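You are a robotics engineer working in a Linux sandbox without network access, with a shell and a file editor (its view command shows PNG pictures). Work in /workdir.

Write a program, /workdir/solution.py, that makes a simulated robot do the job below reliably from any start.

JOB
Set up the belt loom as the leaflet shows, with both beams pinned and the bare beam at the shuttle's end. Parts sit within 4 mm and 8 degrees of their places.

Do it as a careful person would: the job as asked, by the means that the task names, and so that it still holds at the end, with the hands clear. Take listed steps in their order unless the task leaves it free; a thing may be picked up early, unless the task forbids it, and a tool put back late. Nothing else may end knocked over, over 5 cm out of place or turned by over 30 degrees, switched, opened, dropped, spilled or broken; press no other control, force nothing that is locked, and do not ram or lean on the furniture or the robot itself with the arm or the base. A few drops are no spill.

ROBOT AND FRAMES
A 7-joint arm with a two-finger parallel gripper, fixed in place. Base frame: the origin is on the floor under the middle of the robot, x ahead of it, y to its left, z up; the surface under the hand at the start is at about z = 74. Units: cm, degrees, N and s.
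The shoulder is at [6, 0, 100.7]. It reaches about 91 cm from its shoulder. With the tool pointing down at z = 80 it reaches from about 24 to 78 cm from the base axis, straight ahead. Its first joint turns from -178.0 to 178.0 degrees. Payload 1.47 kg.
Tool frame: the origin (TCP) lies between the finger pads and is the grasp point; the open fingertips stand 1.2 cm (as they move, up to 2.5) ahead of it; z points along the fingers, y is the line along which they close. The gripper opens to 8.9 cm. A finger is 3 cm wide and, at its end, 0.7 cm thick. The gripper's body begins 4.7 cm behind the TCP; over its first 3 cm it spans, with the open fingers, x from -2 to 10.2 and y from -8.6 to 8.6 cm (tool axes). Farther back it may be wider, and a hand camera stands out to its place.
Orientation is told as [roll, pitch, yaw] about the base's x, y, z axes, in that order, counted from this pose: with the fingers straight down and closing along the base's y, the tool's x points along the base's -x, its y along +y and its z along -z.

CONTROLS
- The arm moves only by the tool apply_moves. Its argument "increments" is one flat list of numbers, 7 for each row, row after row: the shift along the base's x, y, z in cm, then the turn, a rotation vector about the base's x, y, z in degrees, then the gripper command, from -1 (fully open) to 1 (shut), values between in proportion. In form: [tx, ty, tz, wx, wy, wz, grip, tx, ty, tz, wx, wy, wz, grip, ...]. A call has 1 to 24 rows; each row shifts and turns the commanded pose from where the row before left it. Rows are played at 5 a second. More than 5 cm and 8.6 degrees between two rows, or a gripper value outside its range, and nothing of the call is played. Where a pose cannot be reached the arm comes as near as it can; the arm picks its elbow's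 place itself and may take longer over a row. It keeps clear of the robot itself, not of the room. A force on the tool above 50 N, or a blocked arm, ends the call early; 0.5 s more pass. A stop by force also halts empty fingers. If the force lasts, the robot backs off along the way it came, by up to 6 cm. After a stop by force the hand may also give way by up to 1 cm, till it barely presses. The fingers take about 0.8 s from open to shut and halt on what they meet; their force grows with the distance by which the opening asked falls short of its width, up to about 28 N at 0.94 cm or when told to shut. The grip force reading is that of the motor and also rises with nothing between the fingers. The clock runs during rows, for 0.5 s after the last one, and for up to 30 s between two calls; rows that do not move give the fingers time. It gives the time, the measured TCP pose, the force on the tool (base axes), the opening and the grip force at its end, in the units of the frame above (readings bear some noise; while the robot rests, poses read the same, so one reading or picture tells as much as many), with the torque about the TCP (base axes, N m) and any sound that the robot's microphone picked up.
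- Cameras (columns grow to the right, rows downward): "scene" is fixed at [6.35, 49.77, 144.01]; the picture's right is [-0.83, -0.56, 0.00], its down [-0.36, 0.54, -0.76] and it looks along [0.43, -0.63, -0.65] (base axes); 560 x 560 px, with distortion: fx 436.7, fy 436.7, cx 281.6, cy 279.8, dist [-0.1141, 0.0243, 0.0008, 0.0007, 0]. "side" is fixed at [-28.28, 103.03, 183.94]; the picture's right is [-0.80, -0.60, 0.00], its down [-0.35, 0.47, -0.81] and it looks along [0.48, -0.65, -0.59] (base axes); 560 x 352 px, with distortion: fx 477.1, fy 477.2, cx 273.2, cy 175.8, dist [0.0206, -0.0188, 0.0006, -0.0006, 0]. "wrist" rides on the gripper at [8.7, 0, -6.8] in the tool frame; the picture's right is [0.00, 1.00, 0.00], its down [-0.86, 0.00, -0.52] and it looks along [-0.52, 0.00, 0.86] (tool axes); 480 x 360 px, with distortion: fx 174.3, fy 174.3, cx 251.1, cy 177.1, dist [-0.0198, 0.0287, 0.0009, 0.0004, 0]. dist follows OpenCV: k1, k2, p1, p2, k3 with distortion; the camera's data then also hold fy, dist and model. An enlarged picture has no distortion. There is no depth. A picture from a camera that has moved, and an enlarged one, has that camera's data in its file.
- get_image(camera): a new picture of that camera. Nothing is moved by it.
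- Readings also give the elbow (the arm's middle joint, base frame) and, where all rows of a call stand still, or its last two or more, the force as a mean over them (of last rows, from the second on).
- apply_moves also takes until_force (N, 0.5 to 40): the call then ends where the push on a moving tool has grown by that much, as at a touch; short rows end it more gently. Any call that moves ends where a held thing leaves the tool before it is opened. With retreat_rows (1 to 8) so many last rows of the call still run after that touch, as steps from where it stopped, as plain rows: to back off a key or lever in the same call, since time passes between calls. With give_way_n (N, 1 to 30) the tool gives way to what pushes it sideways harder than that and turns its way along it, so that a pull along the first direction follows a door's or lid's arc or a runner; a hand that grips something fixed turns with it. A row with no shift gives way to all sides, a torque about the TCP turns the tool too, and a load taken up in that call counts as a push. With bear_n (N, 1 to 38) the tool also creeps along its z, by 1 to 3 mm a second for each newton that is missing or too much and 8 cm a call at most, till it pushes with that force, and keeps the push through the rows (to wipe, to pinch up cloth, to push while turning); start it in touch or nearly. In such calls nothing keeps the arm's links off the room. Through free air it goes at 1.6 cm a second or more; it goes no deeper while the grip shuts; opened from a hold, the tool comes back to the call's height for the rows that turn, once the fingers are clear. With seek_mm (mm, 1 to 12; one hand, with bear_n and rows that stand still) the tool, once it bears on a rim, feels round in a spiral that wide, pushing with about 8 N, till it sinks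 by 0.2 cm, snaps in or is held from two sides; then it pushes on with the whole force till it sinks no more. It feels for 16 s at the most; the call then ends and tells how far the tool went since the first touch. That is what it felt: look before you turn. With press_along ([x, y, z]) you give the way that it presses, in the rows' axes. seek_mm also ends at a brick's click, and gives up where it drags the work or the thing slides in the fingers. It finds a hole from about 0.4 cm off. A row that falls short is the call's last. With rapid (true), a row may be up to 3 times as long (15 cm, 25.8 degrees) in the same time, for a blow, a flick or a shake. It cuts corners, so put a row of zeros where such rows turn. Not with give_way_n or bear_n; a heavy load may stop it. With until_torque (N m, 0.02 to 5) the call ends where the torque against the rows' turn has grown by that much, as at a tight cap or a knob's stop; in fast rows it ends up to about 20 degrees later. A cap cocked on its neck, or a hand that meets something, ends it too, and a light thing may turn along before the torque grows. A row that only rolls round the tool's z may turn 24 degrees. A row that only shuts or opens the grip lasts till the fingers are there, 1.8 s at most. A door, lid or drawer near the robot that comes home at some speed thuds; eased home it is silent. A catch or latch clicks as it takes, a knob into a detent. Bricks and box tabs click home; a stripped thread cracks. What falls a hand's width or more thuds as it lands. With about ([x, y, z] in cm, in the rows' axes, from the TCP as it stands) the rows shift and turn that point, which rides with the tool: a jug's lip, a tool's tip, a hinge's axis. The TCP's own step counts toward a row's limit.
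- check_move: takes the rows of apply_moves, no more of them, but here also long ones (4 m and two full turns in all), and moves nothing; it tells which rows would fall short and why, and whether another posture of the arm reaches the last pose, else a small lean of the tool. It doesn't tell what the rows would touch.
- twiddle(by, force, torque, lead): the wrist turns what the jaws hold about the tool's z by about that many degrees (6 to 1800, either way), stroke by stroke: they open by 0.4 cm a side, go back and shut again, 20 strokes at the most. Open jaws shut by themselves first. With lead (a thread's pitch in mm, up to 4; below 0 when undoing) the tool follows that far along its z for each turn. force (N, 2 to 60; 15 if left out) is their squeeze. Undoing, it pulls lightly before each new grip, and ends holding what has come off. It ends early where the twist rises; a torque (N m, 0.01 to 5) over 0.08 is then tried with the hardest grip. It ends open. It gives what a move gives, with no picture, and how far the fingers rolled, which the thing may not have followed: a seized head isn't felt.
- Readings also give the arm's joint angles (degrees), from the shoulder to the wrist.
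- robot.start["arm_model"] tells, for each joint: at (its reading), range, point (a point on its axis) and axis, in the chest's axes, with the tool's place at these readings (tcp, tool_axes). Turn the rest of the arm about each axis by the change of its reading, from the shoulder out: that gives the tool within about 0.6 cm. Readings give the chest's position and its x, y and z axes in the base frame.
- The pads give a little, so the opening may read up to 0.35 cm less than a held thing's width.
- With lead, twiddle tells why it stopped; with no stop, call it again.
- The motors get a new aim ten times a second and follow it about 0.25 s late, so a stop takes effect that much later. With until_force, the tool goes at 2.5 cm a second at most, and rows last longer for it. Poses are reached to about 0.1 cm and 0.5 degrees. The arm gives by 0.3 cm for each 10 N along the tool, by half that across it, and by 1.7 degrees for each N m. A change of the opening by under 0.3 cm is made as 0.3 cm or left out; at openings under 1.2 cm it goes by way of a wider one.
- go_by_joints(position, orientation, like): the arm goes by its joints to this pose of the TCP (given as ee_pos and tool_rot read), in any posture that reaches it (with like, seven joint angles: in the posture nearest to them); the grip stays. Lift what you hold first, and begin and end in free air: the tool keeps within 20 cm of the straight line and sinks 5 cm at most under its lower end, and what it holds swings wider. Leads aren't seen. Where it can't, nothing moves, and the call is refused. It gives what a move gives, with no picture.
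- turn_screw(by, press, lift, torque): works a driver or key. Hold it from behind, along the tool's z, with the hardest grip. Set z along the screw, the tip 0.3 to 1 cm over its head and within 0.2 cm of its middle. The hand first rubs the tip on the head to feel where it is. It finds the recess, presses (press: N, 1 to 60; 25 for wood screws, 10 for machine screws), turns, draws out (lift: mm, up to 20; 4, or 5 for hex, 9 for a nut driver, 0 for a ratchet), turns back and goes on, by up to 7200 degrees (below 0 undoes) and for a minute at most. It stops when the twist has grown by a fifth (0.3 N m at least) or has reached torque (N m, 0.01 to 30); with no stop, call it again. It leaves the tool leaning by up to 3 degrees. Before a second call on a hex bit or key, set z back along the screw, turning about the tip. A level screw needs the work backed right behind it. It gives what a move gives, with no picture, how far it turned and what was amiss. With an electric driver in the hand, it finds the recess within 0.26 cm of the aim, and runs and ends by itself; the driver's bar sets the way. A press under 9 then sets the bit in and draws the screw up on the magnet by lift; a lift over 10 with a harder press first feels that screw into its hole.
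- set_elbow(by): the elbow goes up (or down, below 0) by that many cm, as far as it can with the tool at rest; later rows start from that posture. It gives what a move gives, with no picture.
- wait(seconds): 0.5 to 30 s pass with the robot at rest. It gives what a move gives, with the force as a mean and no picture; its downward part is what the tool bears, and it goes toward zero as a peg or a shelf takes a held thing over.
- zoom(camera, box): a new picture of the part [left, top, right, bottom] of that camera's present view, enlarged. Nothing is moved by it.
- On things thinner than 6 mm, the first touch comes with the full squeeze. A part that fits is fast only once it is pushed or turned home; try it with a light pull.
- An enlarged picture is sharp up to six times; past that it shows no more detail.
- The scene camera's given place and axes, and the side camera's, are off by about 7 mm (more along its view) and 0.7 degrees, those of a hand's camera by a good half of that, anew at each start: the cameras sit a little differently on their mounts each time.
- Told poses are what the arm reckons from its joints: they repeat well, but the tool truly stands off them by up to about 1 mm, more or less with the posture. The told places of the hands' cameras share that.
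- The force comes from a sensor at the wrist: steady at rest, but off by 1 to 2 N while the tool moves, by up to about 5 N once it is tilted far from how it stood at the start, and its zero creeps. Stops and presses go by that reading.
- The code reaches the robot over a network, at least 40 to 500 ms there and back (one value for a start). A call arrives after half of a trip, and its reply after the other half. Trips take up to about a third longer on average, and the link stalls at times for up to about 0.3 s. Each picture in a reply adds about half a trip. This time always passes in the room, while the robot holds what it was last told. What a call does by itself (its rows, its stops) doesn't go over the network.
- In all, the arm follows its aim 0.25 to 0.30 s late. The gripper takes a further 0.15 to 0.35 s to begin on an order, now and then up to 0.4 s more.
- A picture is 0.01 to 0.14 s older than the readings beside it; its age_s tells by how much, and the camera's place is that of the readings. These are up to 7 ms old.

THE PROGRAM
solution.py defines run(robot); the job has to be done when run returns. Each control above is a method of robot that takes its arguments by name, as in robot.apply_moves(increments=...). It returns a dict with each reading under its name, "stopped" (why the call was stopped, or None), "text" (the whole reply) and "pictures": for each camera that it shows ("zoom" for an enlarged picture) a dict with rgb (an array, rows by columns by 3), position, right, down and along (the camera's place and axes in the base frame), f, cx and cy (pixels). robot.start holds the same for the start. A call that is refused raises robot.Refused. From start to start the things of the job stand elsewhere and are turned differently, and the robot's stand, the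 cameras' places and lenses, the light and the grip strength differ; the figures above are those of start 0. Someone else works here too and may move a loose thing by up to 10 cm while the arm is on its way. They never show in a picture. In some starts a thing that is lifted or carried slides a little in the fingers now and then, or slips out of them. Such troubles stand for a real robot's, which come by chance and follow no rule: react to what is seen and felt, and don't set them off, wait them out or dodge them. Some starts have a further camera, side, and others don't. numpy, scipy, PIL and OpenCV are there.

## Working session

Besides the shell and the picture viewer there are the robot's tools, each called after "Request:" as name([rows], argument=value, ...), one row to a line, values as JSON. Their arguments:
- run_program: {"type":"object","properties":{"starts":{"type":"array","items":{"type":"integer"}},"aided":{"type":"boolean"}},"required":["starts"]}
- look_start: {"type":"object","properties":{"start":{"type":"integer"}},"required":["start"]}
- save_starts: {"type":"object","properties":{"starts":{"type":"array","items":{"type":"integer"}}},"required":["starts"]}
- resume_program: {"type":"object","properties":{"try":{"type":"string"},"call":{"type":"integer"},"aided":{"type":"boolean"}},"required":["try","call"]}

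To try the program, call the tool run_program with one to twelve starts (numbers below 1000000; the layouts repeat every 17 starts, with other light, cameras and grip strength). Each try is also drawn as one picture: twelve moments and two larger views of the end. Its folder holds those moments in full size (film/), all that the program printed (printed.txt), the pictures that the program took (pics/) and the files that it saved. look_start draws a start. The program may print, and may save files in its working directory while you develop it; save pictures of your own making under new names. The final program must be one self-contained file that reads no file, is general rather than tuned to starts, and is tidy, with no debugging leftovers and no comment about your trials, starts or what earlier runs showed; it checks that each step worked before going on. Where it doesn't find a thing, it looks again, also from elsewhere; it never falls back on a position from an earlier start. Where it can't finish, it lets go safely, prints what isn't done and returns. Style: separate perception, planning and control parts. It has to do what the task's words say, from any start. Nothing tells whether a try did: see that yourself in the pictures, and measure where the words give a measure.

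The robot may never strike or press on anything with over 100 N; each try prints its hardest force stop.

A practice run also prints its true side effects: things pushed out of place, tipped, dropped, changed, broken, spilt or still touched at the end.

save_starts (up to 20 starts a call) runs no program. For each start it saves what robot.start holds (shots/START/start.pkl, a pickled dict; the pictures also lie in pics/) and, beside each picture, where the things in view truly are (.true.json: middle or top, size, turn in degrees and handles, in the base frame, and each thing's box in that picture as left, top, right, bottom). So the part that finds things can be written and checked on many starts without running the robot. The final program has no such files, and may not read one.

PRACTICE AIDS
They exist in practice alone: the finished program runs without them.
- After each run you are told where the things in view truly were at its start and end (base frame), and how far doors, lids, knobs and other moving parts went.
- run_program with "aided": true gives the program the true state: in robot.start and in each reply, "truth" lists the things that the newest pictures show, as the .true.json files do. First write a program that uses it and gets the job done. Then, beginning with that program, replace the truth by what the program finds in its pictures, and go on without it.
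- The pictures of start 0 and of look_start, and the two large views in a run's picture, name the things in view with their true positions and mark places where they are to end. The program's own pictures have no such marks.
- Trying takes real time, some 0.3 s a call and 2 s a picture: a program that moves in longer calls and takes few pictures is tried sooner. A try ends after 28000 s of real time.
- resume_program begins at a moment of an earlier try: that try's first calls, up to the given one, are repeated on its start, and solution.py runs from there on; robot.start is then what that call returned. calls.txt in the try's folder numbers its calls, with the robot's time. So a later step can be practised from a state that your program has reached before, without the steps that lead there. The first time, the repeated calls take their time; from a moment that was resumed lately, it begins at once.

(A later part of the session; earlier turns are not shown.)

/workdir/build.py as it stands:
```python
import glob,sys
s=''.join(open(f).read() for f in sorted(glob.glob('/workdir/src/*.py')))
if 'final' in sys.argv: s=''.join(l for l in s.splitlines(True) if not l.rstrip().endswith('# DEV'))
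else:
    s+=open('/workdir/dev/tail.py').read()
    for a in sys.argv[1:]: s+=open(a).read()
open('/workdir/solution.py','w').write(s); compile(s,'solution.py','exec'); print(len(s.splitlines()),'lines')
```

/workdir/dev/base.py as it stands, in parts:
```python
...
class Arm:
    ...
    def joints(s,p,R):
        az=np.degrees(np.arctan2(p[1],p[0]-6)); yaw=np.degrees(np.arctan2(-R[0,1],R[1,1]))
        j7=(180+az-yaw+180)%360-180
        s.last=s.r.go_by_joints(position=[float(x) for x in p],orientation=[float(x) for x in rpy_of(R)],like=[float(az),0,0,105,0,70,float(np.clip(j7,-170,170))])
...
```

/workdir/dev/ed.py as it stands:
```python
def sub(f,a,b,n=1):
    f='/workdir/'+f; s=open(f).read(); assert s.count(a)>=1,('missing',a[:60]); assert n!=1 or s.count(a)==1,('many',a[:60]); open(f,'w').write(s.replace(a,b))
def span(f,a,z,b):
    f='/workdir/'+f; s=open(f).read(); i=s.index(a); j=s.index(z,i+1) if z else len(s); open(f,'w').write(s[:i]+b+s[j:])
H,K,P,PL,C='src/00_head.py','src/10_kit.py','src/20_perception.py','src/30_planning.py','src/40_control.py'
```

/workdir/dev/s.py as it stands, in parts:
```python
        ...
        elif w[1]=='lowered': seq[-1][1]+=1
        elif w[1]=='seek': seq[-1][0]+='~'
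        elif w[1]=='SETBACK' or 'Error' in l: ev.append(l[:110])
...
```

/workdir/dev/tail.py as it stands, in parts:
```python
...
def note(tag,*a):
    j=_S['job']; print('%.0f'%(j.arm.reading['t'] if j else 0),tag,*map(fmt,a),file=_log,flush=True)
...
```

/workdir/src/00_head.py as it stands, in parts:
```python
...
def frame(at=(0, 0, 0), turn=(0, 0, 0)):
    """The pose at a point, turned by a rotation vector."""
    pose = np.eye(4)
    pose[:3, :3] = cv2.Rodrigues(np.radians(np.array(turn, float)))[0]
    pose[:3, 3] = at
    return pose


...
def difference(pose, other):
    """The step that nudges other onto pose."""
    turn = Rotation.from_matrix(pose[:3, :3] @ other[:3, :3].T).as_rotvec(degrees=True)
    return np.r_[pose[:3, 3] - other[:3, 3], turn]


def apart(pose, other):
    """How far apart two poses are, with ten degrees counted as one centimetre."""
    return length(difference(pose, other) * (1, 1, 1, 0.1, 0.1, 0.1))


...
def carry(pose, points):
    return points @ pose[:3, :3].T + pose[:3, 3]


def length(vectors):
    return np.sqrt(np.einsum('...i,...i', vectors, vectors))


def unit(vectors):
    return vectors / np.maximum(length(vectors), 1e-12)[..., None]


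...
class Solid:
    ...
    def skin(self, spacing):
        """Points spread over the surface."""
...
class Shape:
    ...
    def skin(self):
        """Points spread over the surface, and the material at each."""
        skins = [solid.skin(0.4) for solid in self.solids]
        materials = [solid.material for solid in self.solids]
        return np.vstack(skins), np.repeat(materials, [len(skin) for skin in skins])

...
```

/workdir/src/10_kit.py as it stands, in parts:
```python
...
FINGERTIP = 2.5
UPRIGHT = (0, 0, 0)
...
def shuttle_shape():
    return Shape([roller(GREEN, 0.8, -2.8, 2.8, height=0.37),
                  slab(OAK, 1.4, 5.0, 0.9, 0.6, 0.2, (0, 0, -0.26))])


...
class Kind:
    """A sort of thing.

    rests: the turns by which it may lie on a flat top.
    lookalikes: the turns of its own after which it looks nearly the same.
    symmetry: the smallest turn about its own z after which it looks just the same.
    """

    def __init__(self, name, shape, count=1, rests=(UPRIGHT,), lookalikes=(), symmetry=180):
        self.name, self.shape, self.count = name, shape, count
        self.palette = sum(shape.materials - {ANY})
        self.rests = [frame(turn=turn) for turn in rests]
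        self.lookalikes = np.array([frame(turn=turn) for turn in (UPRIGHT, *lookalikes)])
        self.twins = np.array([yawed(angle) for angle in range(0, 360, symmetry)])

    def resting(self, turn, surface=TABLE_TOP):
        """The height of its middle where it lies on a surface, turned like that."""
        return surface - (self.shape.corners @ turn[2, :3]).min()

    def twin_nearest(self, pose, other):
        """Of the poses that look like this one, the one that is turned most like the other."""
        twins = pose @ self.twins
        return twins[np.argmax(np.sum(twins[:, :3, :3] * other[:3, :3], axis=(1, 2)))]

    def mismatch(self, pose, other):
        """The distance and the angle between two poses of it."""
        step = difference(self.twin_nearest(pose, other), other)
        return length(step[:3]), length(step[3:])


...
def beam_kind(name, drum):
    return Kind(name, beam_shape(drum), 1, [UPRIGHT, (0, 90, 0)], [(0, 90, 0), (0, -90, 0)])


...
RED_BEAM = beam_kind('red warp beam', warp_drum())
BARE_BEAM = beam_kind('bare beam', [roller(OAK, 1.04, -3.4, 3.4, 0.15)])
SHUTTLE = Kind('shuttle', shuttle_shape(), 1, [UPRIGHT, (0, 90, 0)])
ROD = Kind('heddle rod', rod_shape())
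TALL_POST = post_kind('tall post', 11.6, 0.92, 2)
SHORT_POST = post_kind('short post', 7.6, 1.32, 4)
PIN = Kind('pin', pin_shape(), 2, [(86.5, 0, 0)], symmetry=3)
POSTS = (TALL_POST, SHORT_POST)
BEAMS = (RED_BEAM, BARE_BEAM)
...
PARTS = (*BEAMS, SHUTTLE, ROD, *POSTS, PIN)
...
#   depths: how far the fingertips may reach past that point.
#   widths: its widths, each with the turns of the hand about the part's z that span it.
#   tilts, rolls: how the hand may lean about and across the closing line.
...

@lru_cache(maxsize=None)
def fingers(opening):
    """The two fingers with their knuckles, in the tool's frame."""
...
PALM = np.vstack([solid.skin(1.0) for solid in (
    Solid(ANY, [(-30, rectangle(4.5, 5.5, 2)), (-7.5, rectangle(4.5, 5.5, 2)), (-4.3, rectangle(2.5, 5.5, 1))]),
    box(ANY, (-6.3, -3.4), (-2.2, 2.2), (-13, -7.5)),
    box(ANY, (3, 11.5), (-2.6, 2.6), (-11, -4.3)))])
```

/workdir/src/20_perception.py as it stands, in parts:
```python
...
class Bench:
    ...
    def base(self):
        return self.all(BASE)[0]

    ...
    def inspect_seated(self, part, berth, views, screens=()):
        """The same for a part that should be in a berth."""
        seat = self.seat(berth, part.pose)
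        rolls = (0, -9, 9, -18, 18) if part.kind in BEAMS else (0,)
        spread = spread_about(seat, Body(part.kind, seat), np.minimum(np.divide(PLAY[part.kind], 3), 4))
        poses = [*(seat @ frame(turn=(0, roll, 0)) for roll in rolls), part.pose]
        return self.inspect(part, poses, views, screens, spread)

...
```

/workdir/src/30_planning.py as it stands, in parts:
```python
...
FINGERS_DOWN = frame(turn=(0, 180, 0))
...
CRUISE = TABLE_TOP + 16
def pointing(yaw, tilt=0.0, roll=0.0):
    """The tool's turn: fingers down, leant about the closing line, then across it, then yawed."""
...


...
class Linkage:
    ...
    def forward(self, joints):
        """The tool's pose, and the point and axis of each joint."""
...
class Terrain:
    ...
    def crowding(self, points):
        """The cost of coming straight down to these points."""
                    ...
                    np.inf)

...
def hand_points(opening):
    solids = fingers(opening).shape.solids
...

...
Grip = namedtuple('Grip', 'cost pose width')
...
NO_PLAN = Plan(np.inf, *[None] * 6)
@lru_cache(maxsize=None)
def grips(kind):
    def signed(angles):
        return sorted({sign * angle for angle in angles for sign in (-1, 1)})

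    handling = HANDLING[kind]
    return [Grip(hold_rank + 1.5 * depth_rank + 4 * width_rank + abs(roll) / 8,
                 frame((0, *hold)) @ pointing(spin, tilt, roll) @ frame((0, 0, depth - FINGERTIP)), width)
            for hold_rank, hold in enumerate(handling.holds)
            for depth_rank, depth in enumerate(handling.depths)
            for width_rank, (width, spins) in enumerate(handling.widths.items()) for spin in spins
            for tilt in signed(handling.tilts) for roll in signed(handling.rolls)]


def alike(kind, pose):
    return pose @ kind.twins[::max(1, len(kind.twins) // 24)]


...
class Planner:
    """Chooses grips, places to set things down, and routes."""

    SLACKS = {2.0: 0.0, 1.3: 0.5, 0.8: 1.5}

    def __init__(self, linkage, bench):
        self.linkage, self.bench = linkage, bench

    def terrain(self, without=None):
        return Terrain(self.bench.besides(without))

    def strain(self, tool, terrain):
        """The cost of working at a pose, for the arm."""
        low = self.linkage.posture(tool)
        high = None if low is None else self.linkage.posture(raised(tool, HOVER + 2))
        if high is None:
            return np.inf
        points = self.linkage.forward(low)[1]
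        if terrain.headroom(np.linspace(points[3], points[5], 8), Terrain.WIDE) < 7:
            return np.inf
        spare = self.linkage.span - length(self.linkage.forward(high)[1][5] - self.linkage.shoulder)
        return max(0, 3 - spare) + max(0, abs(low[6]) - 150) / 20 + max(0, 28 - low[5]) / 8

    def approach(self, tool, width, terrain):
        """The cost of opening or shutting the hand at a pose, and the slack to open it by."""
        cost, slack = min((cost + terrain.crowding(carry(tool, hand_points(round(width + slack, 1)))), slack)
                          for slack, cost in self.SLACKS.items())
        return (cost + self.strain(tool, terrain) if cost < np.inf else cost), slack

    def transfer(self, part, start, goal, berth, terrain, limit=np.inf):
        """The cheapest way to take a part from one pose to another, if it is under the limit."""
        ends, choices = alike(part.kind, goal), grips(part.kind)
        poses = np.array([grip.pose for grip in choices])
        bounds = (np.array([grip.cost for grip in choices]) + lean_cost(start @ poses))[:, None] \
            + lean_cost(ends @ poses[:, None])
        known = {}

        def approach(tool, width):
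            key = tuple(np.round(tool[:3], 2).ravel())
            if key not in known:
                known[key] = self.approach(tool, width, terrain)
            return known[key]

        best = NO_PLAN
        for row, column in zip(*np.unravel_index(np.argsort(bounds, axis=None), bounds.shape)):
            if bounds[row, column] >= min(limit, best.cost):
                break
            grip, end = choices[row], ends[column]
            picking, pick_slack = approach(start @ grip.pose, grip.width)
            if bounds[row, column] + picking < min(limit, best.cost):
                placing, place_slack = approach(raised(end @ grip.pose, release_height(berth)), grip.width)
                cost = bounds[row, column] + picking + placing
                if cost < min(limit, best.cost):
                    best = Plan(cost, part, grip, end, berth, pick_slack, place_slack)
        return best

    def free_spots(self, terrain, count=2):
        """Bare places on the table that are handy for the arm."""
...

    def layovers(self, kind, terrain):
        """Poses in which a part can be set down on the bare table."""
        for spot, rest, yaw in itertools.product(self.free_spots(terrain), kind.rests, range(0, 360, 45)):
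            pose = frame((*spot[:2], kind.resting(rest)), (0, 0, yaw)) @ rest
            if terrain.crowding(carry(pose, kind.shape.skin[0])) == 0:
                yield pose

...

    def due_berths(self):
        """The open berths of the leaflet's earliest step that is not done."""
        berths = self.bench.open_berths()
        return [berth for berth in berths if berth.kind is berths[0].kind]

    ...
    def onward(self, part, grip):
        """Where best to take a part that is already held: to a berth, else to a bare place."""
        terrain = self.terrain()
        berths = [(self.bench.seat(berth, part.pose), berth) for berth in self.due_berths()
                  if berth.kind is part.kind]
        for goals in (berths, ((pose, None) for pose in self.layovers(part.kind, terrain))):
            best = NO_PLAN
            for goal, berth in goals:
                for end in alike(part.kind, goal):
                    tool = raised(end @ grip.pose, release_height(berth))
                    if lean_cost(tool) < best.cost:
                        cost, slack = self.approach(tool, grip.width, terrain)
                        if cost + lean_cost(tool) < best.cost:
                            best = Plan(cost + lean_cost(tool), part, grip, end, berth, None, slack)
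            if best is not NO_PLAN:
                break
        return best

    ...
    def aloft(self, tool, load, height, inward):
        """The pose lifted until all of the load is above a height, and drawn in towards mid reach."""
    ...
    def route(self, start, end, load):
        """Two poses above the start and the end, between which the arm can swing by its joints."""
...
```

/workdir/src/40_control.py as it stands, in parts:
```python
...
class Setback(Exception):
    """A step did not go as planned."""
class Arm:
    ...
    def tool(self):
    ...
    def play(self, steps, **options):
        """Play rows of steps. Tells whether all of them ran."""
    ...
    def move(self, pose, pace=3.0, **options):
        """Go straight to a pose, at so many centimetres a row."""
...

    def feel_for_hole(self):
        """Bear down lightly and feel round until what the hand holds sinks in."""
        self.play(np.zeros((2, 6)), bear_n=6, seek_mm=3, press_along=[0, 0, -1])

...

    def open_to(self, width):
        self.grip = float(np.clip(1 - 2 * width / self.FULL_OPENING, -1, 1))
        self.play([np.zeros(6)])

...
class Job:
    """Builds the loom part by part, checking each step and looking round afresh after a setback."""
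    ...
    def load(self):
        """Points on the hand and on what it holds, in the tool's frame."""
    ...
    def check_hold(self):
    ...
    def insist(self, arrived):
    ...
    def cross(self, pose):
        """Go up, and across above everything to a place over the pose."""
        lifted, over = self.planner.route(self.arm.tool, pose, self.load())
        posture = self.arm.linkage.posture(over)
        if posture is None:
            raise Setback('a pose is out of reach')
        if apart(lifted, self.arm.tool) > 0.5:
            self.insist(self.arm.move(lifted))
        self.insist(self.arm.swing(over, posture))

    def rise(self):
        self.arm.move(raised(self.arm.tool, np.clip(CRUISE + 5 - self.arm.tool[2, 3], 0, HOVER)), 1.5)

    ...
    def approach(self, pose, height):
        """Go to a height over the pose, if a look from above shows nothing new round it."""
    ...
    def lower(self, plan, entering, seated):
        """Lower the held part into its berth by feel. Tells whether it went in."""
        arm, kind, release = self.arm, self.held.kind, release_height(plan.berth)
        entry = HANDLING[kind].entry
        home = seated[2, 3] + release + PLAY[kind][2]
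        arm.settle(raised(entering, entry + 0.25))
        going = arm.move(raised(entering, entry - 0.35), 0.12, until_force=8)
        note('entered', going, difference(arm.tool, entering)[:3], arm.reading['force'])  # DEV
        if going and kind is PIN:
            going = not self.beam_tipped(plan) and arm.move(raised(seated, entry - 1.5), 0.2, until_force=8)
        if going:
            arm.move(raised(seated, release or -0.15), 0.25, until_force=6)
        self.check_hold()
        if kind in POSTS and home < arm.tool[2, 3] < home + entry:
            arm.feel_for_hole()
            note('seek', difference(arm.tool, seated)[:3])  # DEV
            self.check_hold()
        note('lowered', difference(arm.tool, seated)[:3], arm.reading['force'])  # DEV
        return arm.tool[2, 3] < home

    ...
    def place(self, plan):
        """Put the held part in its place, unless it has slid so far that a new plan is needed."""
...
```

View /tmp/a.png

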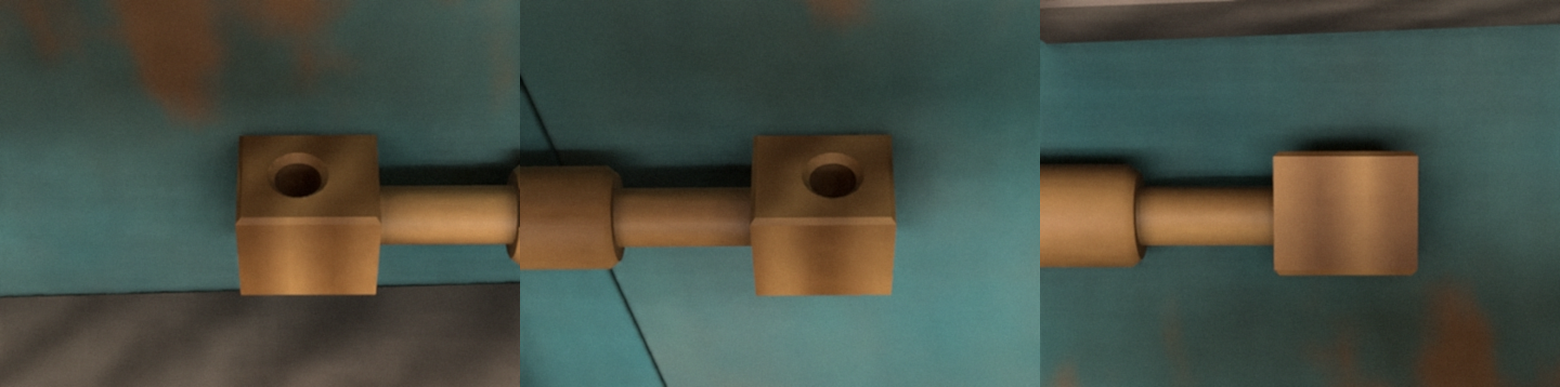

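```bash
cd /workdir && cat > /tmp/e.py <<'EOF'
exec(open('/workdir/dev/ed.py').read())
# ---- kit
sub(K,"[UPRIGHT, (0, 90, 0)], [(0, 90, 0), (0, -90, 0)])","[UPRIGHT, (0, 90, 0)], [(0, roll, 0) for roll in (90, 180, 270)])")
sub(K,"shuttle_shape(), 1, [UPRIGHT, (0, 90, 0)])","shuttle_shape(), 1, [UPRIGHT, (90, 0, 0), (0, 90, 0), (0, 152, 0)])")
sub(K,"rests: the turns by which it may lie on a flat top.","rests: the turns by which it may lie on a flat top, the handiest first.")
span(K,"#   widths: its widths","@lru_cache(maxsize=None)\ndef fingers",'''#   widths: its widths, each with the turns of the hand that span it (about z, then about y).
#   tilts: how the hand may lean about the closing line.
#   entry: how far above its seat it first meets the loom.
Handling = namedtuple('Handling', 'holds depths widths tilts entry')
SLIGHT_TILTS = (0, 8, 16, 24, 32)
ALL_TILTS = (0, 10, 20, 30, 45, 60, 75, 90)


def along(*places):
    return [(y, 0) for y in places]


def spanning(spins=(90, 270), rolls=(0,)):
    return list(itertools.product(spins, rolls))


def post_handling(top):
    return Handling([(0, top - 2.8), (0, top - 1.9), (0, top - 1.1)], (1.3, 0.6, -0.2),
                    {2.48: spanning(), 2.2: spanning((0, 180))}, ALL_TILTS, 1.5)


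def beam_handling(width):
    return Handling(along(0, 1.8, -1.8), (0.85, 0.3), {width: spanning(rolls=range(-135, 136, 15))},
                    SLIGHT_TILTS, 2.8)


HANDLING = {
    SHUTTLE: Handling(along(0, 1.5, -1.5, 3, -3), (0.45, 0.1, -0.2),
                      {2.8: spanning(rolls=(0, 180)), 2.3: spanning(rolls=(-90, 90))}, ALL_TILTS, 0.6),
    SHORT_POST: post_handling(3.8),
    TALL_POST: post_handling(5.8),
    RED_BEAM: beam_handling(2.24),
    BARE_BEAM: beam_handling(2.08),
    PIN: Handling([(0, 3.4)], (0.8, 0.2, -0.6), {1.6: spanning(range(0, 360, 15))}, ALL_TILTS, 6.8),
    ROD: Handling(along(0, 1.5, -1.5), (0.55, 0.3, 0.05), {1.44: spanning()}, SLIGHT_TILTS, 2.5)}


''')
# ---- planning
span(PL,"def grips(kind):","def alike(",'''def grips(kind):
    handling = HANDLING[kind]
    return [Grip(hold_rank + 1.5 * depth_rank + 4 * width_rank + 2 * bool(roll),
                 frame((0, *hold)) @ pointing(spin, tilt, roll) @ frame((0, 0, depth - FINGERTIP)), width)
            for hold_rank, hold in enumerate(handling.holds)
            for depth_rank, depth in enumerate(handling.depths)
            for width_rank, (width, turns) in enumerate(handling.widths.items()) for spin, roll in turns
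            for tilt in np.union1d(handling.tilts, np.negative(handling.tilts))]


''')
sub(PL,"SLACKS = {2.0: 0.0, 1.3: 0.5, 0.8: 1.5}","SLACKS = {2.0: 0.0, 1.3: 0.5, 0.8: 1.5, 3.6: 1.0}")
sub(PL,'''        low = self.linkage.posture(tool)
''','''        if length((carry(tool, PALM) - self.linkage.shoulder)[:, :2]).min() < 10:
            return np.inf
        low = self.linkage.posture(tool)
''')
span(PL,"    def approach(self, tool","    def transfer(",'''    def approach(self, tool, width, terrain):
        """The cost of opening or shutting the hand at a pose, and the slack to open it by.

        The hand comes and goes vertically, so the more its closing line slopes, the wider it opens.
        """
        needed = 0.5 + 3 * abs(tool[2, 1]) / max(length(tool[:2, 1]), 0.1)
        cost, slack = min(((cost + terrain.crowding(carry(tool, hand_points(round(width + slack, 1)))), slack)
                           for slack, cost in self.SLACKS.items() if slack > needed), default=(np.inf, None))
        return (cost + self.strain(tool, terrain) if cost < np.inf else cost), slack

''')
span(PL,"    def layovers(self","    def due_berths",'''    def layovers(self, kind, rests, terrain):
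        """Poses in which a part can be set down on the bare table, each without a berth."""
        for spot, rest, yaw in itertools.product(self.free_spots(terrain), rests, range(0, 360, 45)):
            pose = frame((*spot[:2], kind.resting(rest)), (0, 0, yaw)) @ rest
            if terrain.crowding(carry(pose, kind.shape.skin[0])) == 0:
                yield pose, None

    def stopovers(self, berth, terrain):
        """Where a part can be gripped anew on its way to a berth; a beam also in its own slots."""
        yield from self.layovers(berth.kind, berth.kind.rests, terrain)
        for roll in (-30, 30, -45, 45, -60, 60, -90, 90) if berth.kind in BEAMS else ():
            rolled = berth._replace(pose=berth.pose @ frame(turn=(0, roll, 0)))
            yield self.bench.base.pose @ rolled.pose, rolled

    def fitting(self, parts, berths):
        """The best move that brings one of the parts to one of the berths, or on its way there."""
        best = NO_PLAN
        tasks = [(part, self.bench.base.pose @ berth.pose, berth, terrain)
                 for part, terrain in zip(parts, map(self.terrain, parts)) for berth in berths]
        for part, seat, berth, terrain in tasks:
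            plan = self.transfer(part, part.pose, seat, berth, terrain, best.cost)
            best = plan if plan.cost < best.cost else best
        saving = best.cost - 16
        for part, seat, berth, terrain in tasks:
            for pose, stop in self.stopovers(berth, terrain) if saving > 0 else ():
                first = self.transfer(part, part.pose, pose, stop, terrain, saving)
                if first.cost < np.inf:
                    second = self.transfer(part, pose, seat, berth, terrain, saving - first.cost)
                    if second.cost < np.inf:
                        best, saving = first, first.cost + second.cost
        return best

    def clearing(self, parts):
        """The best move that takes the first of the parts that can be got at to a bare place."""
        best = NO_PLAN
        for part, rest in ((part, rest) for part in parts for rest in part.kind.rests):
            terrain = self.terrain(part)
            for pose, _ in self.layovers(part.kind, [rest], self.terrain()):
                plan = self.transfer(part, part.pose, pose, None, terrain, best.cost)
                best = plan if plan.cost < best.cost else best
            if best is not NO_PLAN:
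                break
        return best

''')
sub(PL,"for goals in (berths, ((pose, None) for pose in self.layovers(part.kind, terrain))):","for goals in (berths, self.layovers(part.kind, part.kind.rests, terrain)):")
# ---- perception
sub(P,"rolls = (0, -9, 9, -18, 18) if","rolls = (*range(-27, 28, 9), -45, 45, -65, 65, -90, 90) if")
# ---- control
span(C,"    def feel_for_hole(self):","    def open_to",'''    def bear_down(self, **options):
        self.play(np.zeros((2, 6)), bear_n=7, press_along=[0, 0, -1], **options)

    def swing(self, pose):
        """Go to a pose by the joints. Tells whether the tool got there."""
        posture = self.linkage.posture(pose)
        if posture is None:
            raise Setback('a pose is out of reach')
        turn = Rotation.from_matrix((pose @ FINGERS_DOWN.T)[:3, :3]).as_euler('xyz', degrees=True)
        self.reading = self.robot.go_by_joints(position=pose[:3, 3].tolist(), orientation=turn.tolist(),
                                               like=posture.tolist())
        if self.reading['stopped']: note('swing stopped', self.reading['stopped'])  # DEV
        return not self.reading['stopped']

''')
span(C,"        lifted, over = self.planner.route","    def rise(self)",'''        arm, load = self.arm, self.load()
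        lifted, over = self.planner.route(arm.tool, pose, load)
        if apart(lifted, arm.tool) > 0.5:
            self.insist(arm.move(lifted))
        try:
            self.insist(arm.swing(over))
        except arm.robot.Refused:
            # Close to the stand, only straight moves steer the elbow round what is behind it.
            note('detour')  # DEV
            start, end = (self.planner.aloft(tool, load, CRUISE, 15) for tool in (lifted, over))
            self.insist(arm.move(start) and arm.swing(end) and arm.move(over, 1.0))

''')
span(C,"        if kind in POSTS and home <","        note('lowered'",'''        for options in ({}, {'seek_mm': 3}):
            if kind in POSTS and home < arm.tool[2, 3] < home + entry:
                arm.bear_down(**options)
                note('seek' if options else 'bear', difference(arm.tool, seated)[:3])  # DEV
                self.check_hold()
''')
EOF
python3 /tmp/e.py; sed -i "s/elif w\[1\]=='seek': seq\[-1\]\[0\]+='~'/elif w[1] in('seek','bear','DROP','detour'): seq[-1][0]+={'s':'~','b':'_','D':'!','d':'^'}[w[1][0]]/" dev/s.py; cat > dev/drop.py <<'EOF'
# practice only: drop some parts on the way
_cross=Job.cross; _D={}
def cross(self,pose):
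    arm=self.arm
    if not _D:
        _D['rg']=np.random.default_rng(int(abs(sum(arm.robot.start['pictures']['wrist']['position']))*1e4)+int(arm.robot.start['pictures']['wrist']['f']*100))
        _D['k']=[PARTS[i] for i in _D['rg'].choice(7,4,replace=False,p=np.array([1,1,1.2,1,1.3,1.3,1.7])/8.5)]
    rg=_D['rg']
    if self.held and self.held.kind in _D['k'] and self.fumbles==0 and rg.random()<1/max(1,len(self.planner.due_berths())):
        _D['k'].remove(self.held.kind)
        lifted,over=self.planner.route(arm.tool,pose,self.load()); f=rg.uniform(-.2,1.1); L=arm.linkage
        if f>0:
            arm.move(lifted); p=L.forward(L.posture(lifted)*(1-min(f,1))+L.posture(over)*min(f,1))[0]; _cross(self,p)
        v=np.r_[unit((over[:3,3]-lifted[:3,3])*(1,1,0))*rg.uniform(0,1.5),.3,rg.normal(size=2)*3,0].clip(-5,5)
        note('DROP',self.held.kind.name,f)
        arm.grip=1-2*(arm.width+1.5)/8.88; arm.play([v]*4); arm.open_to(0); self.check_hold()
    _cross(self,pose)
Job.cross=cross
EOF
python3 build.py dev/drop.py; cat dev/t3.py
```

```text
1928 lines
exec(open('/workdir/dev/load.py').read())
import json
for n in map(int,sys.argv[1:]):
    st=pickle.load(open(f'/workdir/shots/{n}/start.pkl','rb')); th={}
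    for f in glob.glob(f'/workdir/shots/{n}/**/*.true.json',recursive=True):
        j=json.load(open(f)); j=j if isinstance(j,list) else j.get('things',j)
        for t in j: th[(t['name'],tuple(t['centre']))]=t
    bench=Bench(); bench.table=np.array([(x,y,74.) for x in np.arange(26,90,.5) for y in np.arange(-60,55,.5)])
    for t in th.values():
        k=BYNAME[t['name'].replace('weaving ','').replace('brass ','')]; bench.bodies.append(Body(k,frame(t['centre'],(0,0,t['yaw']))@frame(turn=(t['tilt'],0,0) if t['centre'][2]<75.15 else (0,t['tilt'],0))))
    L=Linkage(st); pl=Planner(L,bench); out=[]; t0=time.time()
    assert all(L.posture(p) is not None for i in range(3) for p in survey_poses(i))
    for kind in (SHUTTLE,SHORT_POST,TALL_POST,RED_BEAM,BARE_BEAM,PIN,ROD):
        while 1:
            fitted=[bench.occupant(b) for b in LOOM]; parts=[p for p in bench.all(kind) if p not in fitted]; berths=[b for b in LOOM if b.kind is kind and not bench.occupant(b)]
            if not parts: break
            p=pl.plan(berths,parts)
            if p is NO_PLAN: out.append(kind.name+' NONE'); break
            lean=lambda T:angle_between(T[:3,2],-UP)
            out.append('%s%.1f%s%s'%(kind.name[:3],p.cost,'/%d,%d'%(lean(p.part.pose@p.grip.pose)+.5,lean(p.goal@p.grip.pose)+.5) if lean(p.part.pose@p.grip.pose)>1 else '','' if p.berth else '*')); p.part.pose=p.goal
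    print(n,' '.join(out),'%.1fs'%(time.time()-t0))
```

Request:
run_program(starts=[41,46,47,52,53,54], aided=true)

```text
start 41: the program ran to its end; ended at 1245 s after 596 calls; force stops 0; side effects: none; picture: runs/016_start41/film.png
truly, at the start (base frame, cm): loom base middle [50.3, -9.5, 75.3], turned -91.0 degrees; short post middle [60.1, 13.9, 77.8], turned -123.0 degrees; short post middle [25.1, -1.6, 77.8], turned -161.0 degrees; short post middle [30.9, -0.6, 77.8], turned 23.0 degrees; short post middle [61.5, 24.0, 77.8], turned -54.0 degrees; tall post middle [51.2, 22.9, 80.8], turned -100.0 degrees; tall post middle [50.1, 17.0, 80.8], turned -100.0 degrees; red warp beam middle [42.6, -31.6, 75.2], turned -97.0 degrees; bare beam middle [45.5, -39.2, 75.2], turned -99.0 degrees; heddle rod middle [58.8, -47.7, 77.9], turned -101.0 degrees; brass pin middle [55.1, -51.0, 78.9], turned -101.0 degrees; brass pin middle [61.0, -52.2, 78.9], turned -101.0 degrees; weaving shuttle middle [33.6, 22.0, 75.2], turned -123.0 degrees; post rack middle [48.2, 23.5, 75.3], turned -100.0 degrees; leaflet middle [76.6, -6.8, 87.3], turned -83.0 degrees
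truly, at the end (base frame, cm): loom base middle [50.2, -9.6, 75.3], turned -91.0 degrees; short post middle [63.4, -0.1, 75.2], turned 121.0 degrees; short post middle [45.2, -23.1, 78.8], turned -90.0 degrees; short post middle [55.2, 3.8, 78.8], turned -91.0 degrees; short post middle [45.6, 4.0, 78.8], turned -92.0 degrees; tall post middle [51.2, 22.9, 80.8], turned -100.0 degrees; tall post middle [50.1, 17.0, 80.8], turned -100.0 degrees; red warp beam middle [42.6, -31.6, 75.2], turned -97.0 degrees; bare beam middle [45.5, -39.2, 75.2], turned -99.0 degrees; heddle rod middle [58.8, -47.7, 77.9], turned -101.0 degrees; brass pin middle [55.1, -51.0, 78.9], turned -101.0 degrees; brass pin middle [61.0, -52.2, 78.9], turned -101.0 degrees; weaving shuttle middle [50.2, -15.1, 77.2], turned 89.0 degrees; post rack middle [48.2, 23.5, 75.3], turned -100.0 degrees
The loom is not finished, as no way was found to fit the short post. Not seen in place: 1 x short post, 2 x tall post, 1 x red warp beam, 1 x bare beam, 2 x pin, 1 x heddle rod

start 46: the program ran to its end; ended at 685 s after 399 calls; force stops 0; side effects: none; picture: runs/016_start46/film.png
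truly, at the start (base frame, cm): loom base middle [42.0, -11.7, 75.3], turned 172.0 degrees; short post middle [58.3, 34.6, 77.8], turned 95.0 degrees; short post middle [29.6, 27.6, 77.8], turned -58.0 degrees; short post middle [32.1, 12.0, 77.8], turned -2.0 degrees; short post middle [52.5, 30.2, 77.8], turned 167.0 degrees; tall post middle [54.8, 14.6, 80.8], turned -95.0 degrees; tall post middle [54.2, 8.6, 80.8], turned -95.0 degrees; red warp beam middle [49.1, -27.3, 75.2], turned -91.0 degrees; bare beam middle [50.5, -35.1, 75.2], turned -85.0 degrees; heddle rod middle [41.4, -41.9, 77.9], turned -91.0 degrees; brass pin middle [38.3, -45.8, 78.9], turned -91.0 degrees; brass pin middle [44.3, -45.9, 78.9], turned -91.0 degrees; weaving shuttle middle [32.3, 18.9, 75.2], turned -105.0 degrees; pin rack middle [41.3, -43.4, 75.8], turned -91.0 degrees
truly, at the end (base frame, cm): loom base middle [42.0, -11.7, 75.3], turned 172.0 degrees; short post middle [58.3, 34.6, 77.8], turned 95.0 degrees; short post middle [29.6, 27.6, 77.8], turned -58.0 degrees; short post middle [32.1, 12.0, 77.8], turned -2.0 degrees; short post middle [52.5, 30.2, 77.8], turned 167.0 degrees; tall post middle [54.8, 14.6, 80.8], turned -95.0 degrees; tall post middle [54.2, 8.6, 80.8], turned -95.0 degrees; red warp beam middle [49.1, -27.3, 75.2], turned -91.0 degrees; bare beam middle [50.5, -35.1, 75.2], turned -85.0 degrees; heddle rod middle [41.4, -41.9, 77.9], turned -91.0 degrees; brass pin middle [38.3, -45.8, 78.9], turned -91.0 degrees; brass pin middle [44.3, -45.9, 78.9], turned -91.0 degrees; weaving shuttle middle [35.3, 18.2, 75.2], turned -101.0 degrees; post rack middle [51.8, 14.9, 75.3], turned -95.0 degrees
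The loom is not finished, as increments must hold 7 numbers for each row. Not seen in place: 1 x shuttle, 4 x short post, 2 x tall post, 1 x red warp beam, 1 x bare beam, 2 x pin, 1 x heddle rod

start 47: the program ran to its end; ended at 817 s after 381 calls; force stops 0; side effects: none; picture: runs/016_start47/film.png
truly, at the start (base frame, cm): loom base middle [49.7, -8.0, 75.3], turned -24.0 degrees; short post middle [35.5, 13.4, 77.8], turned 45.0 degrees; short post middle [77.6, 24.7, 77.8], turned -98.0 degrees; short post middle [69.0, 12.5, 77.8], turned 52.0 degrees; short post middle [57.8, 34.0, 77.8], turned 44.0 degrees; tall post middle [61.1, 18.9, 80.8], turned -88.0 degrees; tall post middle [61.4, 12.9, 80.8], turned -88.0 degrees; red warp beam middle [55.4, -30.0, 75.2], turned -91.0 degrees; bare beam middle [59.0, -39.1, 75.2], turned -94.0 degrees; heddle rod middle [48.6, -48.1, 77.9], turned -96.0 degrees; brass pin middle [45.2, -51.8, 78.9], turned -96.0 degrees; brass pin middle [51.2, -52.4, 78.9], turned -96.0 degrees; weaving shuttle middle [44.7, 27.0, 75.2], turned -155.0 degrees; pin rack middle [48.4, -49.6, 75.8], turned -96.0 degrees
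truly, at the end (base frame, cm): loom base middle [49.7, -8.0, 75.3], turned -24.0 degrees; short post middle [35.5, 13.4, 77.8], turned 45.0 degrees; short post middle [77.6, 24.7, 77.8], turned -98.0 degrees; short post middle [69.0, 12.5, 77.8], turned 52.0 degrees; short post middle [57.8, 34.0, 77.8], turned 44.0 degrees; tall post middle [61.1, 18.9, 80.8], turned -88.0 degrees; tall post middle [61.4, 12.9, 80.8], turned -88.0 degrees; red warp beam middle [55.4, -30.0, 75.2], turned -91.0 degrees; bare beam middle [59.0, -39.1, 75.2], turned -94.0 degrees; heddle rod middle [48.6, -48.1, 77.9], turned -96.0 degrees; brass pin middle [45.2, -51.8, 78.9], turned -96.0 degrees; brass pin middle [51.2, -52.4, 78.9], turned -96.0 degrees; weaving shuttle middle [38.6, 24.1, 75.1], turned 28.0 degrees; post rack middle [58.1, 18.7, 75.3], turned -88.0 degrees
The loom is not finished, as no way was found to fit the shuttle. Not seen in place: 1 x shuttle, 4 x short post, 2 x tall post, 1 x red warp beam, 1 x bare beam, 2 x pin, 1 x heddle rod

start 52: the program ran to its end; ended at 1100 s after 639 calls; force stops 0; side effects: none; picture: runs/016_start52/film.png
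truly, at the start (base frame, cm): loom base middle [45.0, -1.3, 75.3], turned -177.0 degrees; short post middle [42.5, 13.9, 77.8], turned 151.0 degrees; short post middle [60.3, 28.0, 77.8], turned -178.0 degrees; short post middle [39.1, 24.3, 77.8], turned -74.0 degrees; short post middle [50.0, 49.5, 77.8], turned 147.0 degrees; tall post middle [53.0, 30.0, 80.8], turned -99.0 degrees; tall post middle [52.0, 24.1, 80.8], turned -99.0 degrees; red warp beam middle [39.0, -15.3, 75.2], turned -95.0 degrees; bare beam middle [51.1, -21.9, 75.2], turned -81.0 degrees; heddle rod middle [60.1, -32.7, 77.9], turned -98.0 degrees; brass pin middle [56.5, -36.2, 78.9], turned -98.0 degrees; brass pin middle [62.5, -37.1, 78.9], turned -98.0 degrees; weaving shuttle middle [37.4, 41.0, 75.2], turned 40.0 degrees; post rack middle [50.0, 30.5, 75.3], turned -99.0 degrees; leaflet middle [77.6, 7.2, 87.3], turned -84.0 degrees
truly, at the end (base frame, cm): loom base middle [45.0, -1.3, 75.3], turned -177.0 degrees; short post middle [58.2, 4.1, 78.8], turned 3.0 degrees; short post middle [31.7, -6.8, 78.8], turned 2.0 degrees; short post middle [31.3, 2.8, 78.8], turned 3.0 degrees; short post middle [58.7, -5.5, 78.8], turned 3.0 degrees; tall post middle [47.7, -6.0, 80.8], turned 2.0 degrees; tall post middle [47.2, 3.6, 80.8], turned -177.0 degrees; red warp beam middle [50.3, -6.8, 77.8], turned -101.0 degrees; bare beam middle [51.1, -21.9, 75.2], turned -81.0 degrees; heddle rod middle [60.1, -32.7, 77.9], turned -98.0 degrees; brass pin middle [56.5, -36.2, 78.9], turned -98.0 degrees; brass pin middle [62.5, -37.1, 78.9], turned -98.0 degrees; weaving shuttle middle [39.6, -1.6, 77.2], turned 3.0 degrees; post rack middle [50.0, 30.5, 75.3], turned -99.0 degrees
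The loom is not finished, as no way was found to fit the red warp beam. Not seen in place: 1 x red warp beam, 1 x bare beam, 2 x pin, 1 x heddle rod

start 53: the program ran to its end; ended at 1694 s after 863 calls; force stops 0; side effects: none; picture: runs/016_start53/film.png
truly, at the start (base frame, cm): loom base middle [45.5, -11.7, 75.3], turned 5.0 degrees; short post middle [63.1, 3.2, 77.8], turned -31.0 degrees; short post middle [69.5, 4.9, 77.8], turned -35.0 degrees; short post middle [56.8, 35.3, 77.8], turned -62.0 degrees; short post middle [46.1, 34.4, 77.8], turned -129.0 degrees; tall post middle [60.5, 16.2, 80.8], turned -85.0 degrees; tall post middle [61.0, 10.2, 80.8], turned -85.0 degrees; red warp beam middle [50.0, -27.7, 75.2], turned 104.0 degrees; bare beam middle [51.2, -37.4, 75.2], turned -92.0 degrees; heddle rod middle [47.3, -46.0, 77.9], turned -75.0 degrees; brass pin middle [45.5, -50.7, 78.9], turned -75.0 degrees; brass pin middle [51.3, -49.1, 78.9], turned -75.0 degrees; weaving shuttle middle [38.4, 15.3, 75.2], turned -4.0 degrees; post rack middle [57.5, 15.9, 75.3], turned -85.0 degrees
truly, at the end (base frame, cm): loom base middle [45.1, -11.3, 75.3], turned 6.0 degrees; short post middle [52.5, 38.5, 77.8], turned -180.0 degrees; short post middle [35.0, 42.1, 77.8], turned -180.0 degrees; short post middle [32.2, -17.5, 78.8], turned 6.0 degrees; short post middle [31.2, -8.0, 78.8], turned -174.0 degrees; tall post middle [43.2, -16.3, 80.8], turned 6.0 degrees; tall post middle [39.6, 31.5, 79.8], turned 180.0 degrees; red warp beam middle [31.8, -12.8, 81.0], turned 6.0 degrees; bare beam middle [51.2, -37.4, 75.2], turned -92.0 degrees; heddle rod middle [47.3, -46.0, 77.9], turned -75.0 degrees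; brass pin middle [45.5, -50.7, 78.9], turned -75.0 degrees; brass pin middle [51.3, -49.1, 78.9], turned -75.0 degrees; weaving shuttle middle [38.4, 17.4, 75.2], turned 0.0 degrees; post rack middle [57.5, 15.9, 75.3], turned -85.0 degrees
The loom is not finished, as the red warp beam is not where it was seen. Not seen in place: 1 x shuttle, 4 x short post, 2 x tall post, 1 x red warp beam, 1 x bare beam, 2 x pin, 1 x heddle rod

start 54: the program ran to its end; ended at 2700 s after 1449 calls; force stops 0; side effects: none; picture: runs/016_start54/film.png
truly, at the start (base frame, cm): loom base middle [48.5, 3.0, 75.3], turned 11.0 degrees; short post middle [66.8, 26.1, 77.8], turned -36.0 degrees; short post middle [43.4, 19.1, 77.8], turned 66.0 degrees; short post middle [65.2, 18.8, 77.8], turned 15.0 degrees; short post middle [68.3, 43.3, 77.8], turned 37.0 degrees; tall post middle [59.1, 31.1, 80.8], turned -93.0 degrees; tall post middle [58.8, 25.1, 80.8], turned -93.0 degrees; red warp beam middle [55.5, -12.8, 75.2], turned -90.0 degrees; bare beam middle [60.4, -17.6, 75.2], turned -90.0 degrees; heddle rod middle [67.7, -32.0, 77.9], turned -107.0 degrees; brass pin middle [63.6, -34.9, 78.9], turned -107.0 degrees; brass pin middle [69.4, -36.7, 78.9], turned -107.0 degrees; weaving shuttle middle [40.0, 41.1, 75.2], turned 116.0 degrees; leaflet middle [83.8, 7.0, 87.3], turned -93.0 degrees
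truly, at the end (base frame, cm): loom base middle [47.7, 2.8, 75.3], turned 12.0 degrees; short post middle [61.9, 0.9, 78.8], turned 12.0 degrees; short post middle [33.5, 4.8, 78.8], turned 12.0 degrees; short post middle [35.4, -4.6, 78.8], turned 12.0 degrees; short post middle [59.9, 10.3, 78.8], turned -168.0 degrees; tall post middle [44.3, 7.0, 80.8], turned -168.0 degrees; tall post middle [46.3, -2.4, 80.8], turned -168.0 degrees; red warp beam middle [34.5, 0.3, 81.0], turned -168.0 degrees; bare beam middle [60.9, 5.6, 81.0], turned 12.0 degrees; heddle rod middle [45.3, 2.4, 84.8], turned -168.0 degrees; brass pin middle [36.1, -7.4, 79.7], turned -3.0 degrees; brass pin middle [62.6, -2.0, 79.7], turned 24.0 degrees; weaving shuttle middle [53.1, 4.0, 77.2], turned -168.0 degrees; leaflet middle [83.9, 7.0, 87.3], turned -93.0 degrees; post rack middle [56.1, 31.2, 75.3], turned -93.0 degrees; pin rack middle [67.2, -33.4, 75.8], turned -107.0 degrees
The loom is not finished, as the pin cannot be made out between the fingers. Not seen in place: the last check failed
```

```bash
cd /workdir; python3 dev/s.py 016 9
```

```text
## 016_start41 1245 END real 1250 cpu 355
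shu!*0 shu*0 shu>T*0 shu>T*0 shu>T*0 shu sho_~ sho!*0 sho*0 sho*0 sho_~ sho^_~^ {'found': 0.25, 'insp': 0.58, 'edge': 0.68, 'held': 0.23, 'base': 0.59}
  97 SETBACK increments must hold 7 numbers for each row
  198 slid shu [0.77, 1.06, 5.0] 0.41>0.26
  198 slid shu [0.41, -0.15, 48.47] 0.51>0.26
  210 slid shu>T [0.36, -0.86, 1.16] 0.27>0.13
  210 slid shu>T [2.15, -2.61, 42.62] 0.36>0.13
  210 SETBACK the shuttle cannot be made out between the fingers
  262 slid shu>T [0.22, -0.89, -1.01] 0.23>0.13
  262 slid shu>T [2.62, -2.87, 41.69] 0.62>0.13
  272 slid shu>T [-0.21, -0.57, -2.54] 0.45>0.39
## 016_start46 685 END real 689 cpu 185
shu*0 shu*0 shu*0 shu*0 shu*0 shu*0 shu*0 shu*0 shu*0 shu*0 shu*0 shu!*0 {'found': 0.58, 'insp': 0.8, 'edge': 0.87}
  78 SETBACK the fingers did not get the shuttle
  132 SETBACK the fingers did not get the shuttle
  188 SETBACK the fingers did not get the shuttle
  242 SETBACK the fingers did not get the shuttle
  298 SETBACK the fingers did not get the shuttle
  349 SETBACK the fingers did not get the shuttle
  399 SETBACK the fingers did not get the shuttle
  455 SETBACK the fingers did not get the shuttle
  508 SETBACK the fingers did not get the shuttle
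## 016_start47 817 END real 883 cpu 276
shu!*0 shu*0 shu*0 shu*0 shu*0 shu*0 shu>T*0 shu>T*0 {'found': 0.0, 'insp': 0.81, 'edge': 0.86, 'held': 0.09, 'base': 0.72}
  90 SETBACK increments must hold 7 numbers for each row
  189 slid shu [0.34, 1.01, 6.74] 0.27>0.13
  189 slid shu [0.72, 2.59, -11.28] 0.50>0.13
  199 slid shu [-0.13, 1.36, -5.25] 0.40>0.24
  199 slid shu [-0.34, 2.59, -2.2] 0.59>0.24
  209 slid shu [-0.11, 1.01, -4.03] 0.46>0.26
  209 slid shu [-0.35, 2.38, -15.06] 0.49>0.26
  218 slid shu [-1.26, 1.1, -1.09] 0.42>0.25
  218 slid shu [-1.46, 2.36, -13.49] 0.47>0.25
## 016_start52 1100 END real 1200 cpu 328
shu!*0 shu*0 shu*0 shu*0 shu*0 shu*0 shu*0 shu>T*0 shu sho_~ sho_~ sho_~ sho*0 sho tal!*0 tal*0 tal*0 tal_~ tal red!*0 red*0 red*0 red*0 red*0 red*0 red*0 red*0 red*0 red*0 red*0 {'found': 0.4, 'insp': 0.59, 'edge': 0.67, 'held': 0.34, 'base': 0.4}
  84 SETBACK increments must hold 7 numbers for each row
  136 slid shu [0.51, 1.02, 7.68] 0.38>0.27
  136 slid shu [1.12, -2.37, 37.01] 0.43>0.27
  136 SETBACK the shuttle cannot be made out between the fingers
  189 slid shu [0.85, 0.96, -3.42] 0.38>0.26
  189 slid shu [0.89, 2.37, -39.9] 0.45>0.26
  199 slid shu [0.37, 0.99, -1.44] 0.37>0.34
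  199 slid shu [-2.76, 2.38, -3.99] 0.68>0.34
  207 slid shu [-0.29, 1.12, 4.26] 0.46>0.32
## 016_start53 1694 END real 1917 cpu 679
shu sho sho sho!*0 sho*0 sho*0 sho*0 sho*0 sho_~ sho>T*0 sho tal!*0 tal*0 tal*0 tal_~ tal red!*0 red>T*0 red>T*0 tal>T*0 shu*0 shu>T*0 tal>T*0 red>T*0 sho>T*0 red>T*0 sho>T*0 sho>T*0 {'found': 0.16, 'insp': 0.06, 'edge': 0.2, 'held': 0.03, 'base': 0.32}
  205 SETBACK increments must hold 7 numbers for each row
  244 slid sho [0.86, 0.54, -4.71] 0.28>0.14
  244 slid sho [-1.77, 2.0, -39.48] 0.46>0.14
  255 slid sho [-1.1, 0.96, 1.95] 0.15>0.09
  255 slid sho [-2.21, -2.66, -1.16] 0.47>0.09
  263 slid sho [-0.82, -0.72, 4.03] 0.18>0.11
  263 slid sho [-0.68, -1.14, 20.7] 0.28>0.11
  263 SETBACK the short post cannot be made out between the fingers
  314 slid sho [-0.91, -0.65, 4.17] 0.16>0.12
## 016_start54 2700 END real 2736 cpu 851
shu sho sho sho!*0 sho*0 sho*0 sho*0 sho>T*0 sho*0 sho tal>T!*0 tal>T*0 tal>T*0 sho>T*0 sho>T*0 sho_~ shu*0 sho*0 sho*0 sho*0 tal bar>T*0 tal>T*0 tal>T*0 tal>T*0 tal>T*0 tal>T*0 tal>T*0 tal>T*0 tal red!*0 red>T*0 red*0 red*0 red*0 red*0 red*0 red*0 red*0 red*0 red bar*0 bar*0 bar bar pin pin!*0 pin*0 pin*0 pin hed red^*0 bar*0 red^*0 bar*0 red^*0 bar*0 red^*0 bar*0 {'found': 0.18, 'insp': 0.38, 'edge': 0.48, 'held': 0.19, 'base': 0.42, '-final': -0.15}
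  178 slid sho [0.02, 0.5, 0.53] 0.79>0.48
  178 slid sho [0.02, 0.5, 0.53] 0.79>0.48
  216 SETBACK increments must hold 7 numbers for each row
  259 slid sho [0.42, 0.49, 3.47] 0.37>0.25
  259 slid sho [2.2, -2.63, -31.22] 0.44>0.25
  259 SETBACK the short post cannot be made out between the fingers
  300 slid sho [0.21, -0.62, 4.29] 0.36>0.30
  300 slid sho [1.77, -2.7, -44.7] 0.43>0.30
  300 SETBACK the short post cannot be made out between the fingers
```

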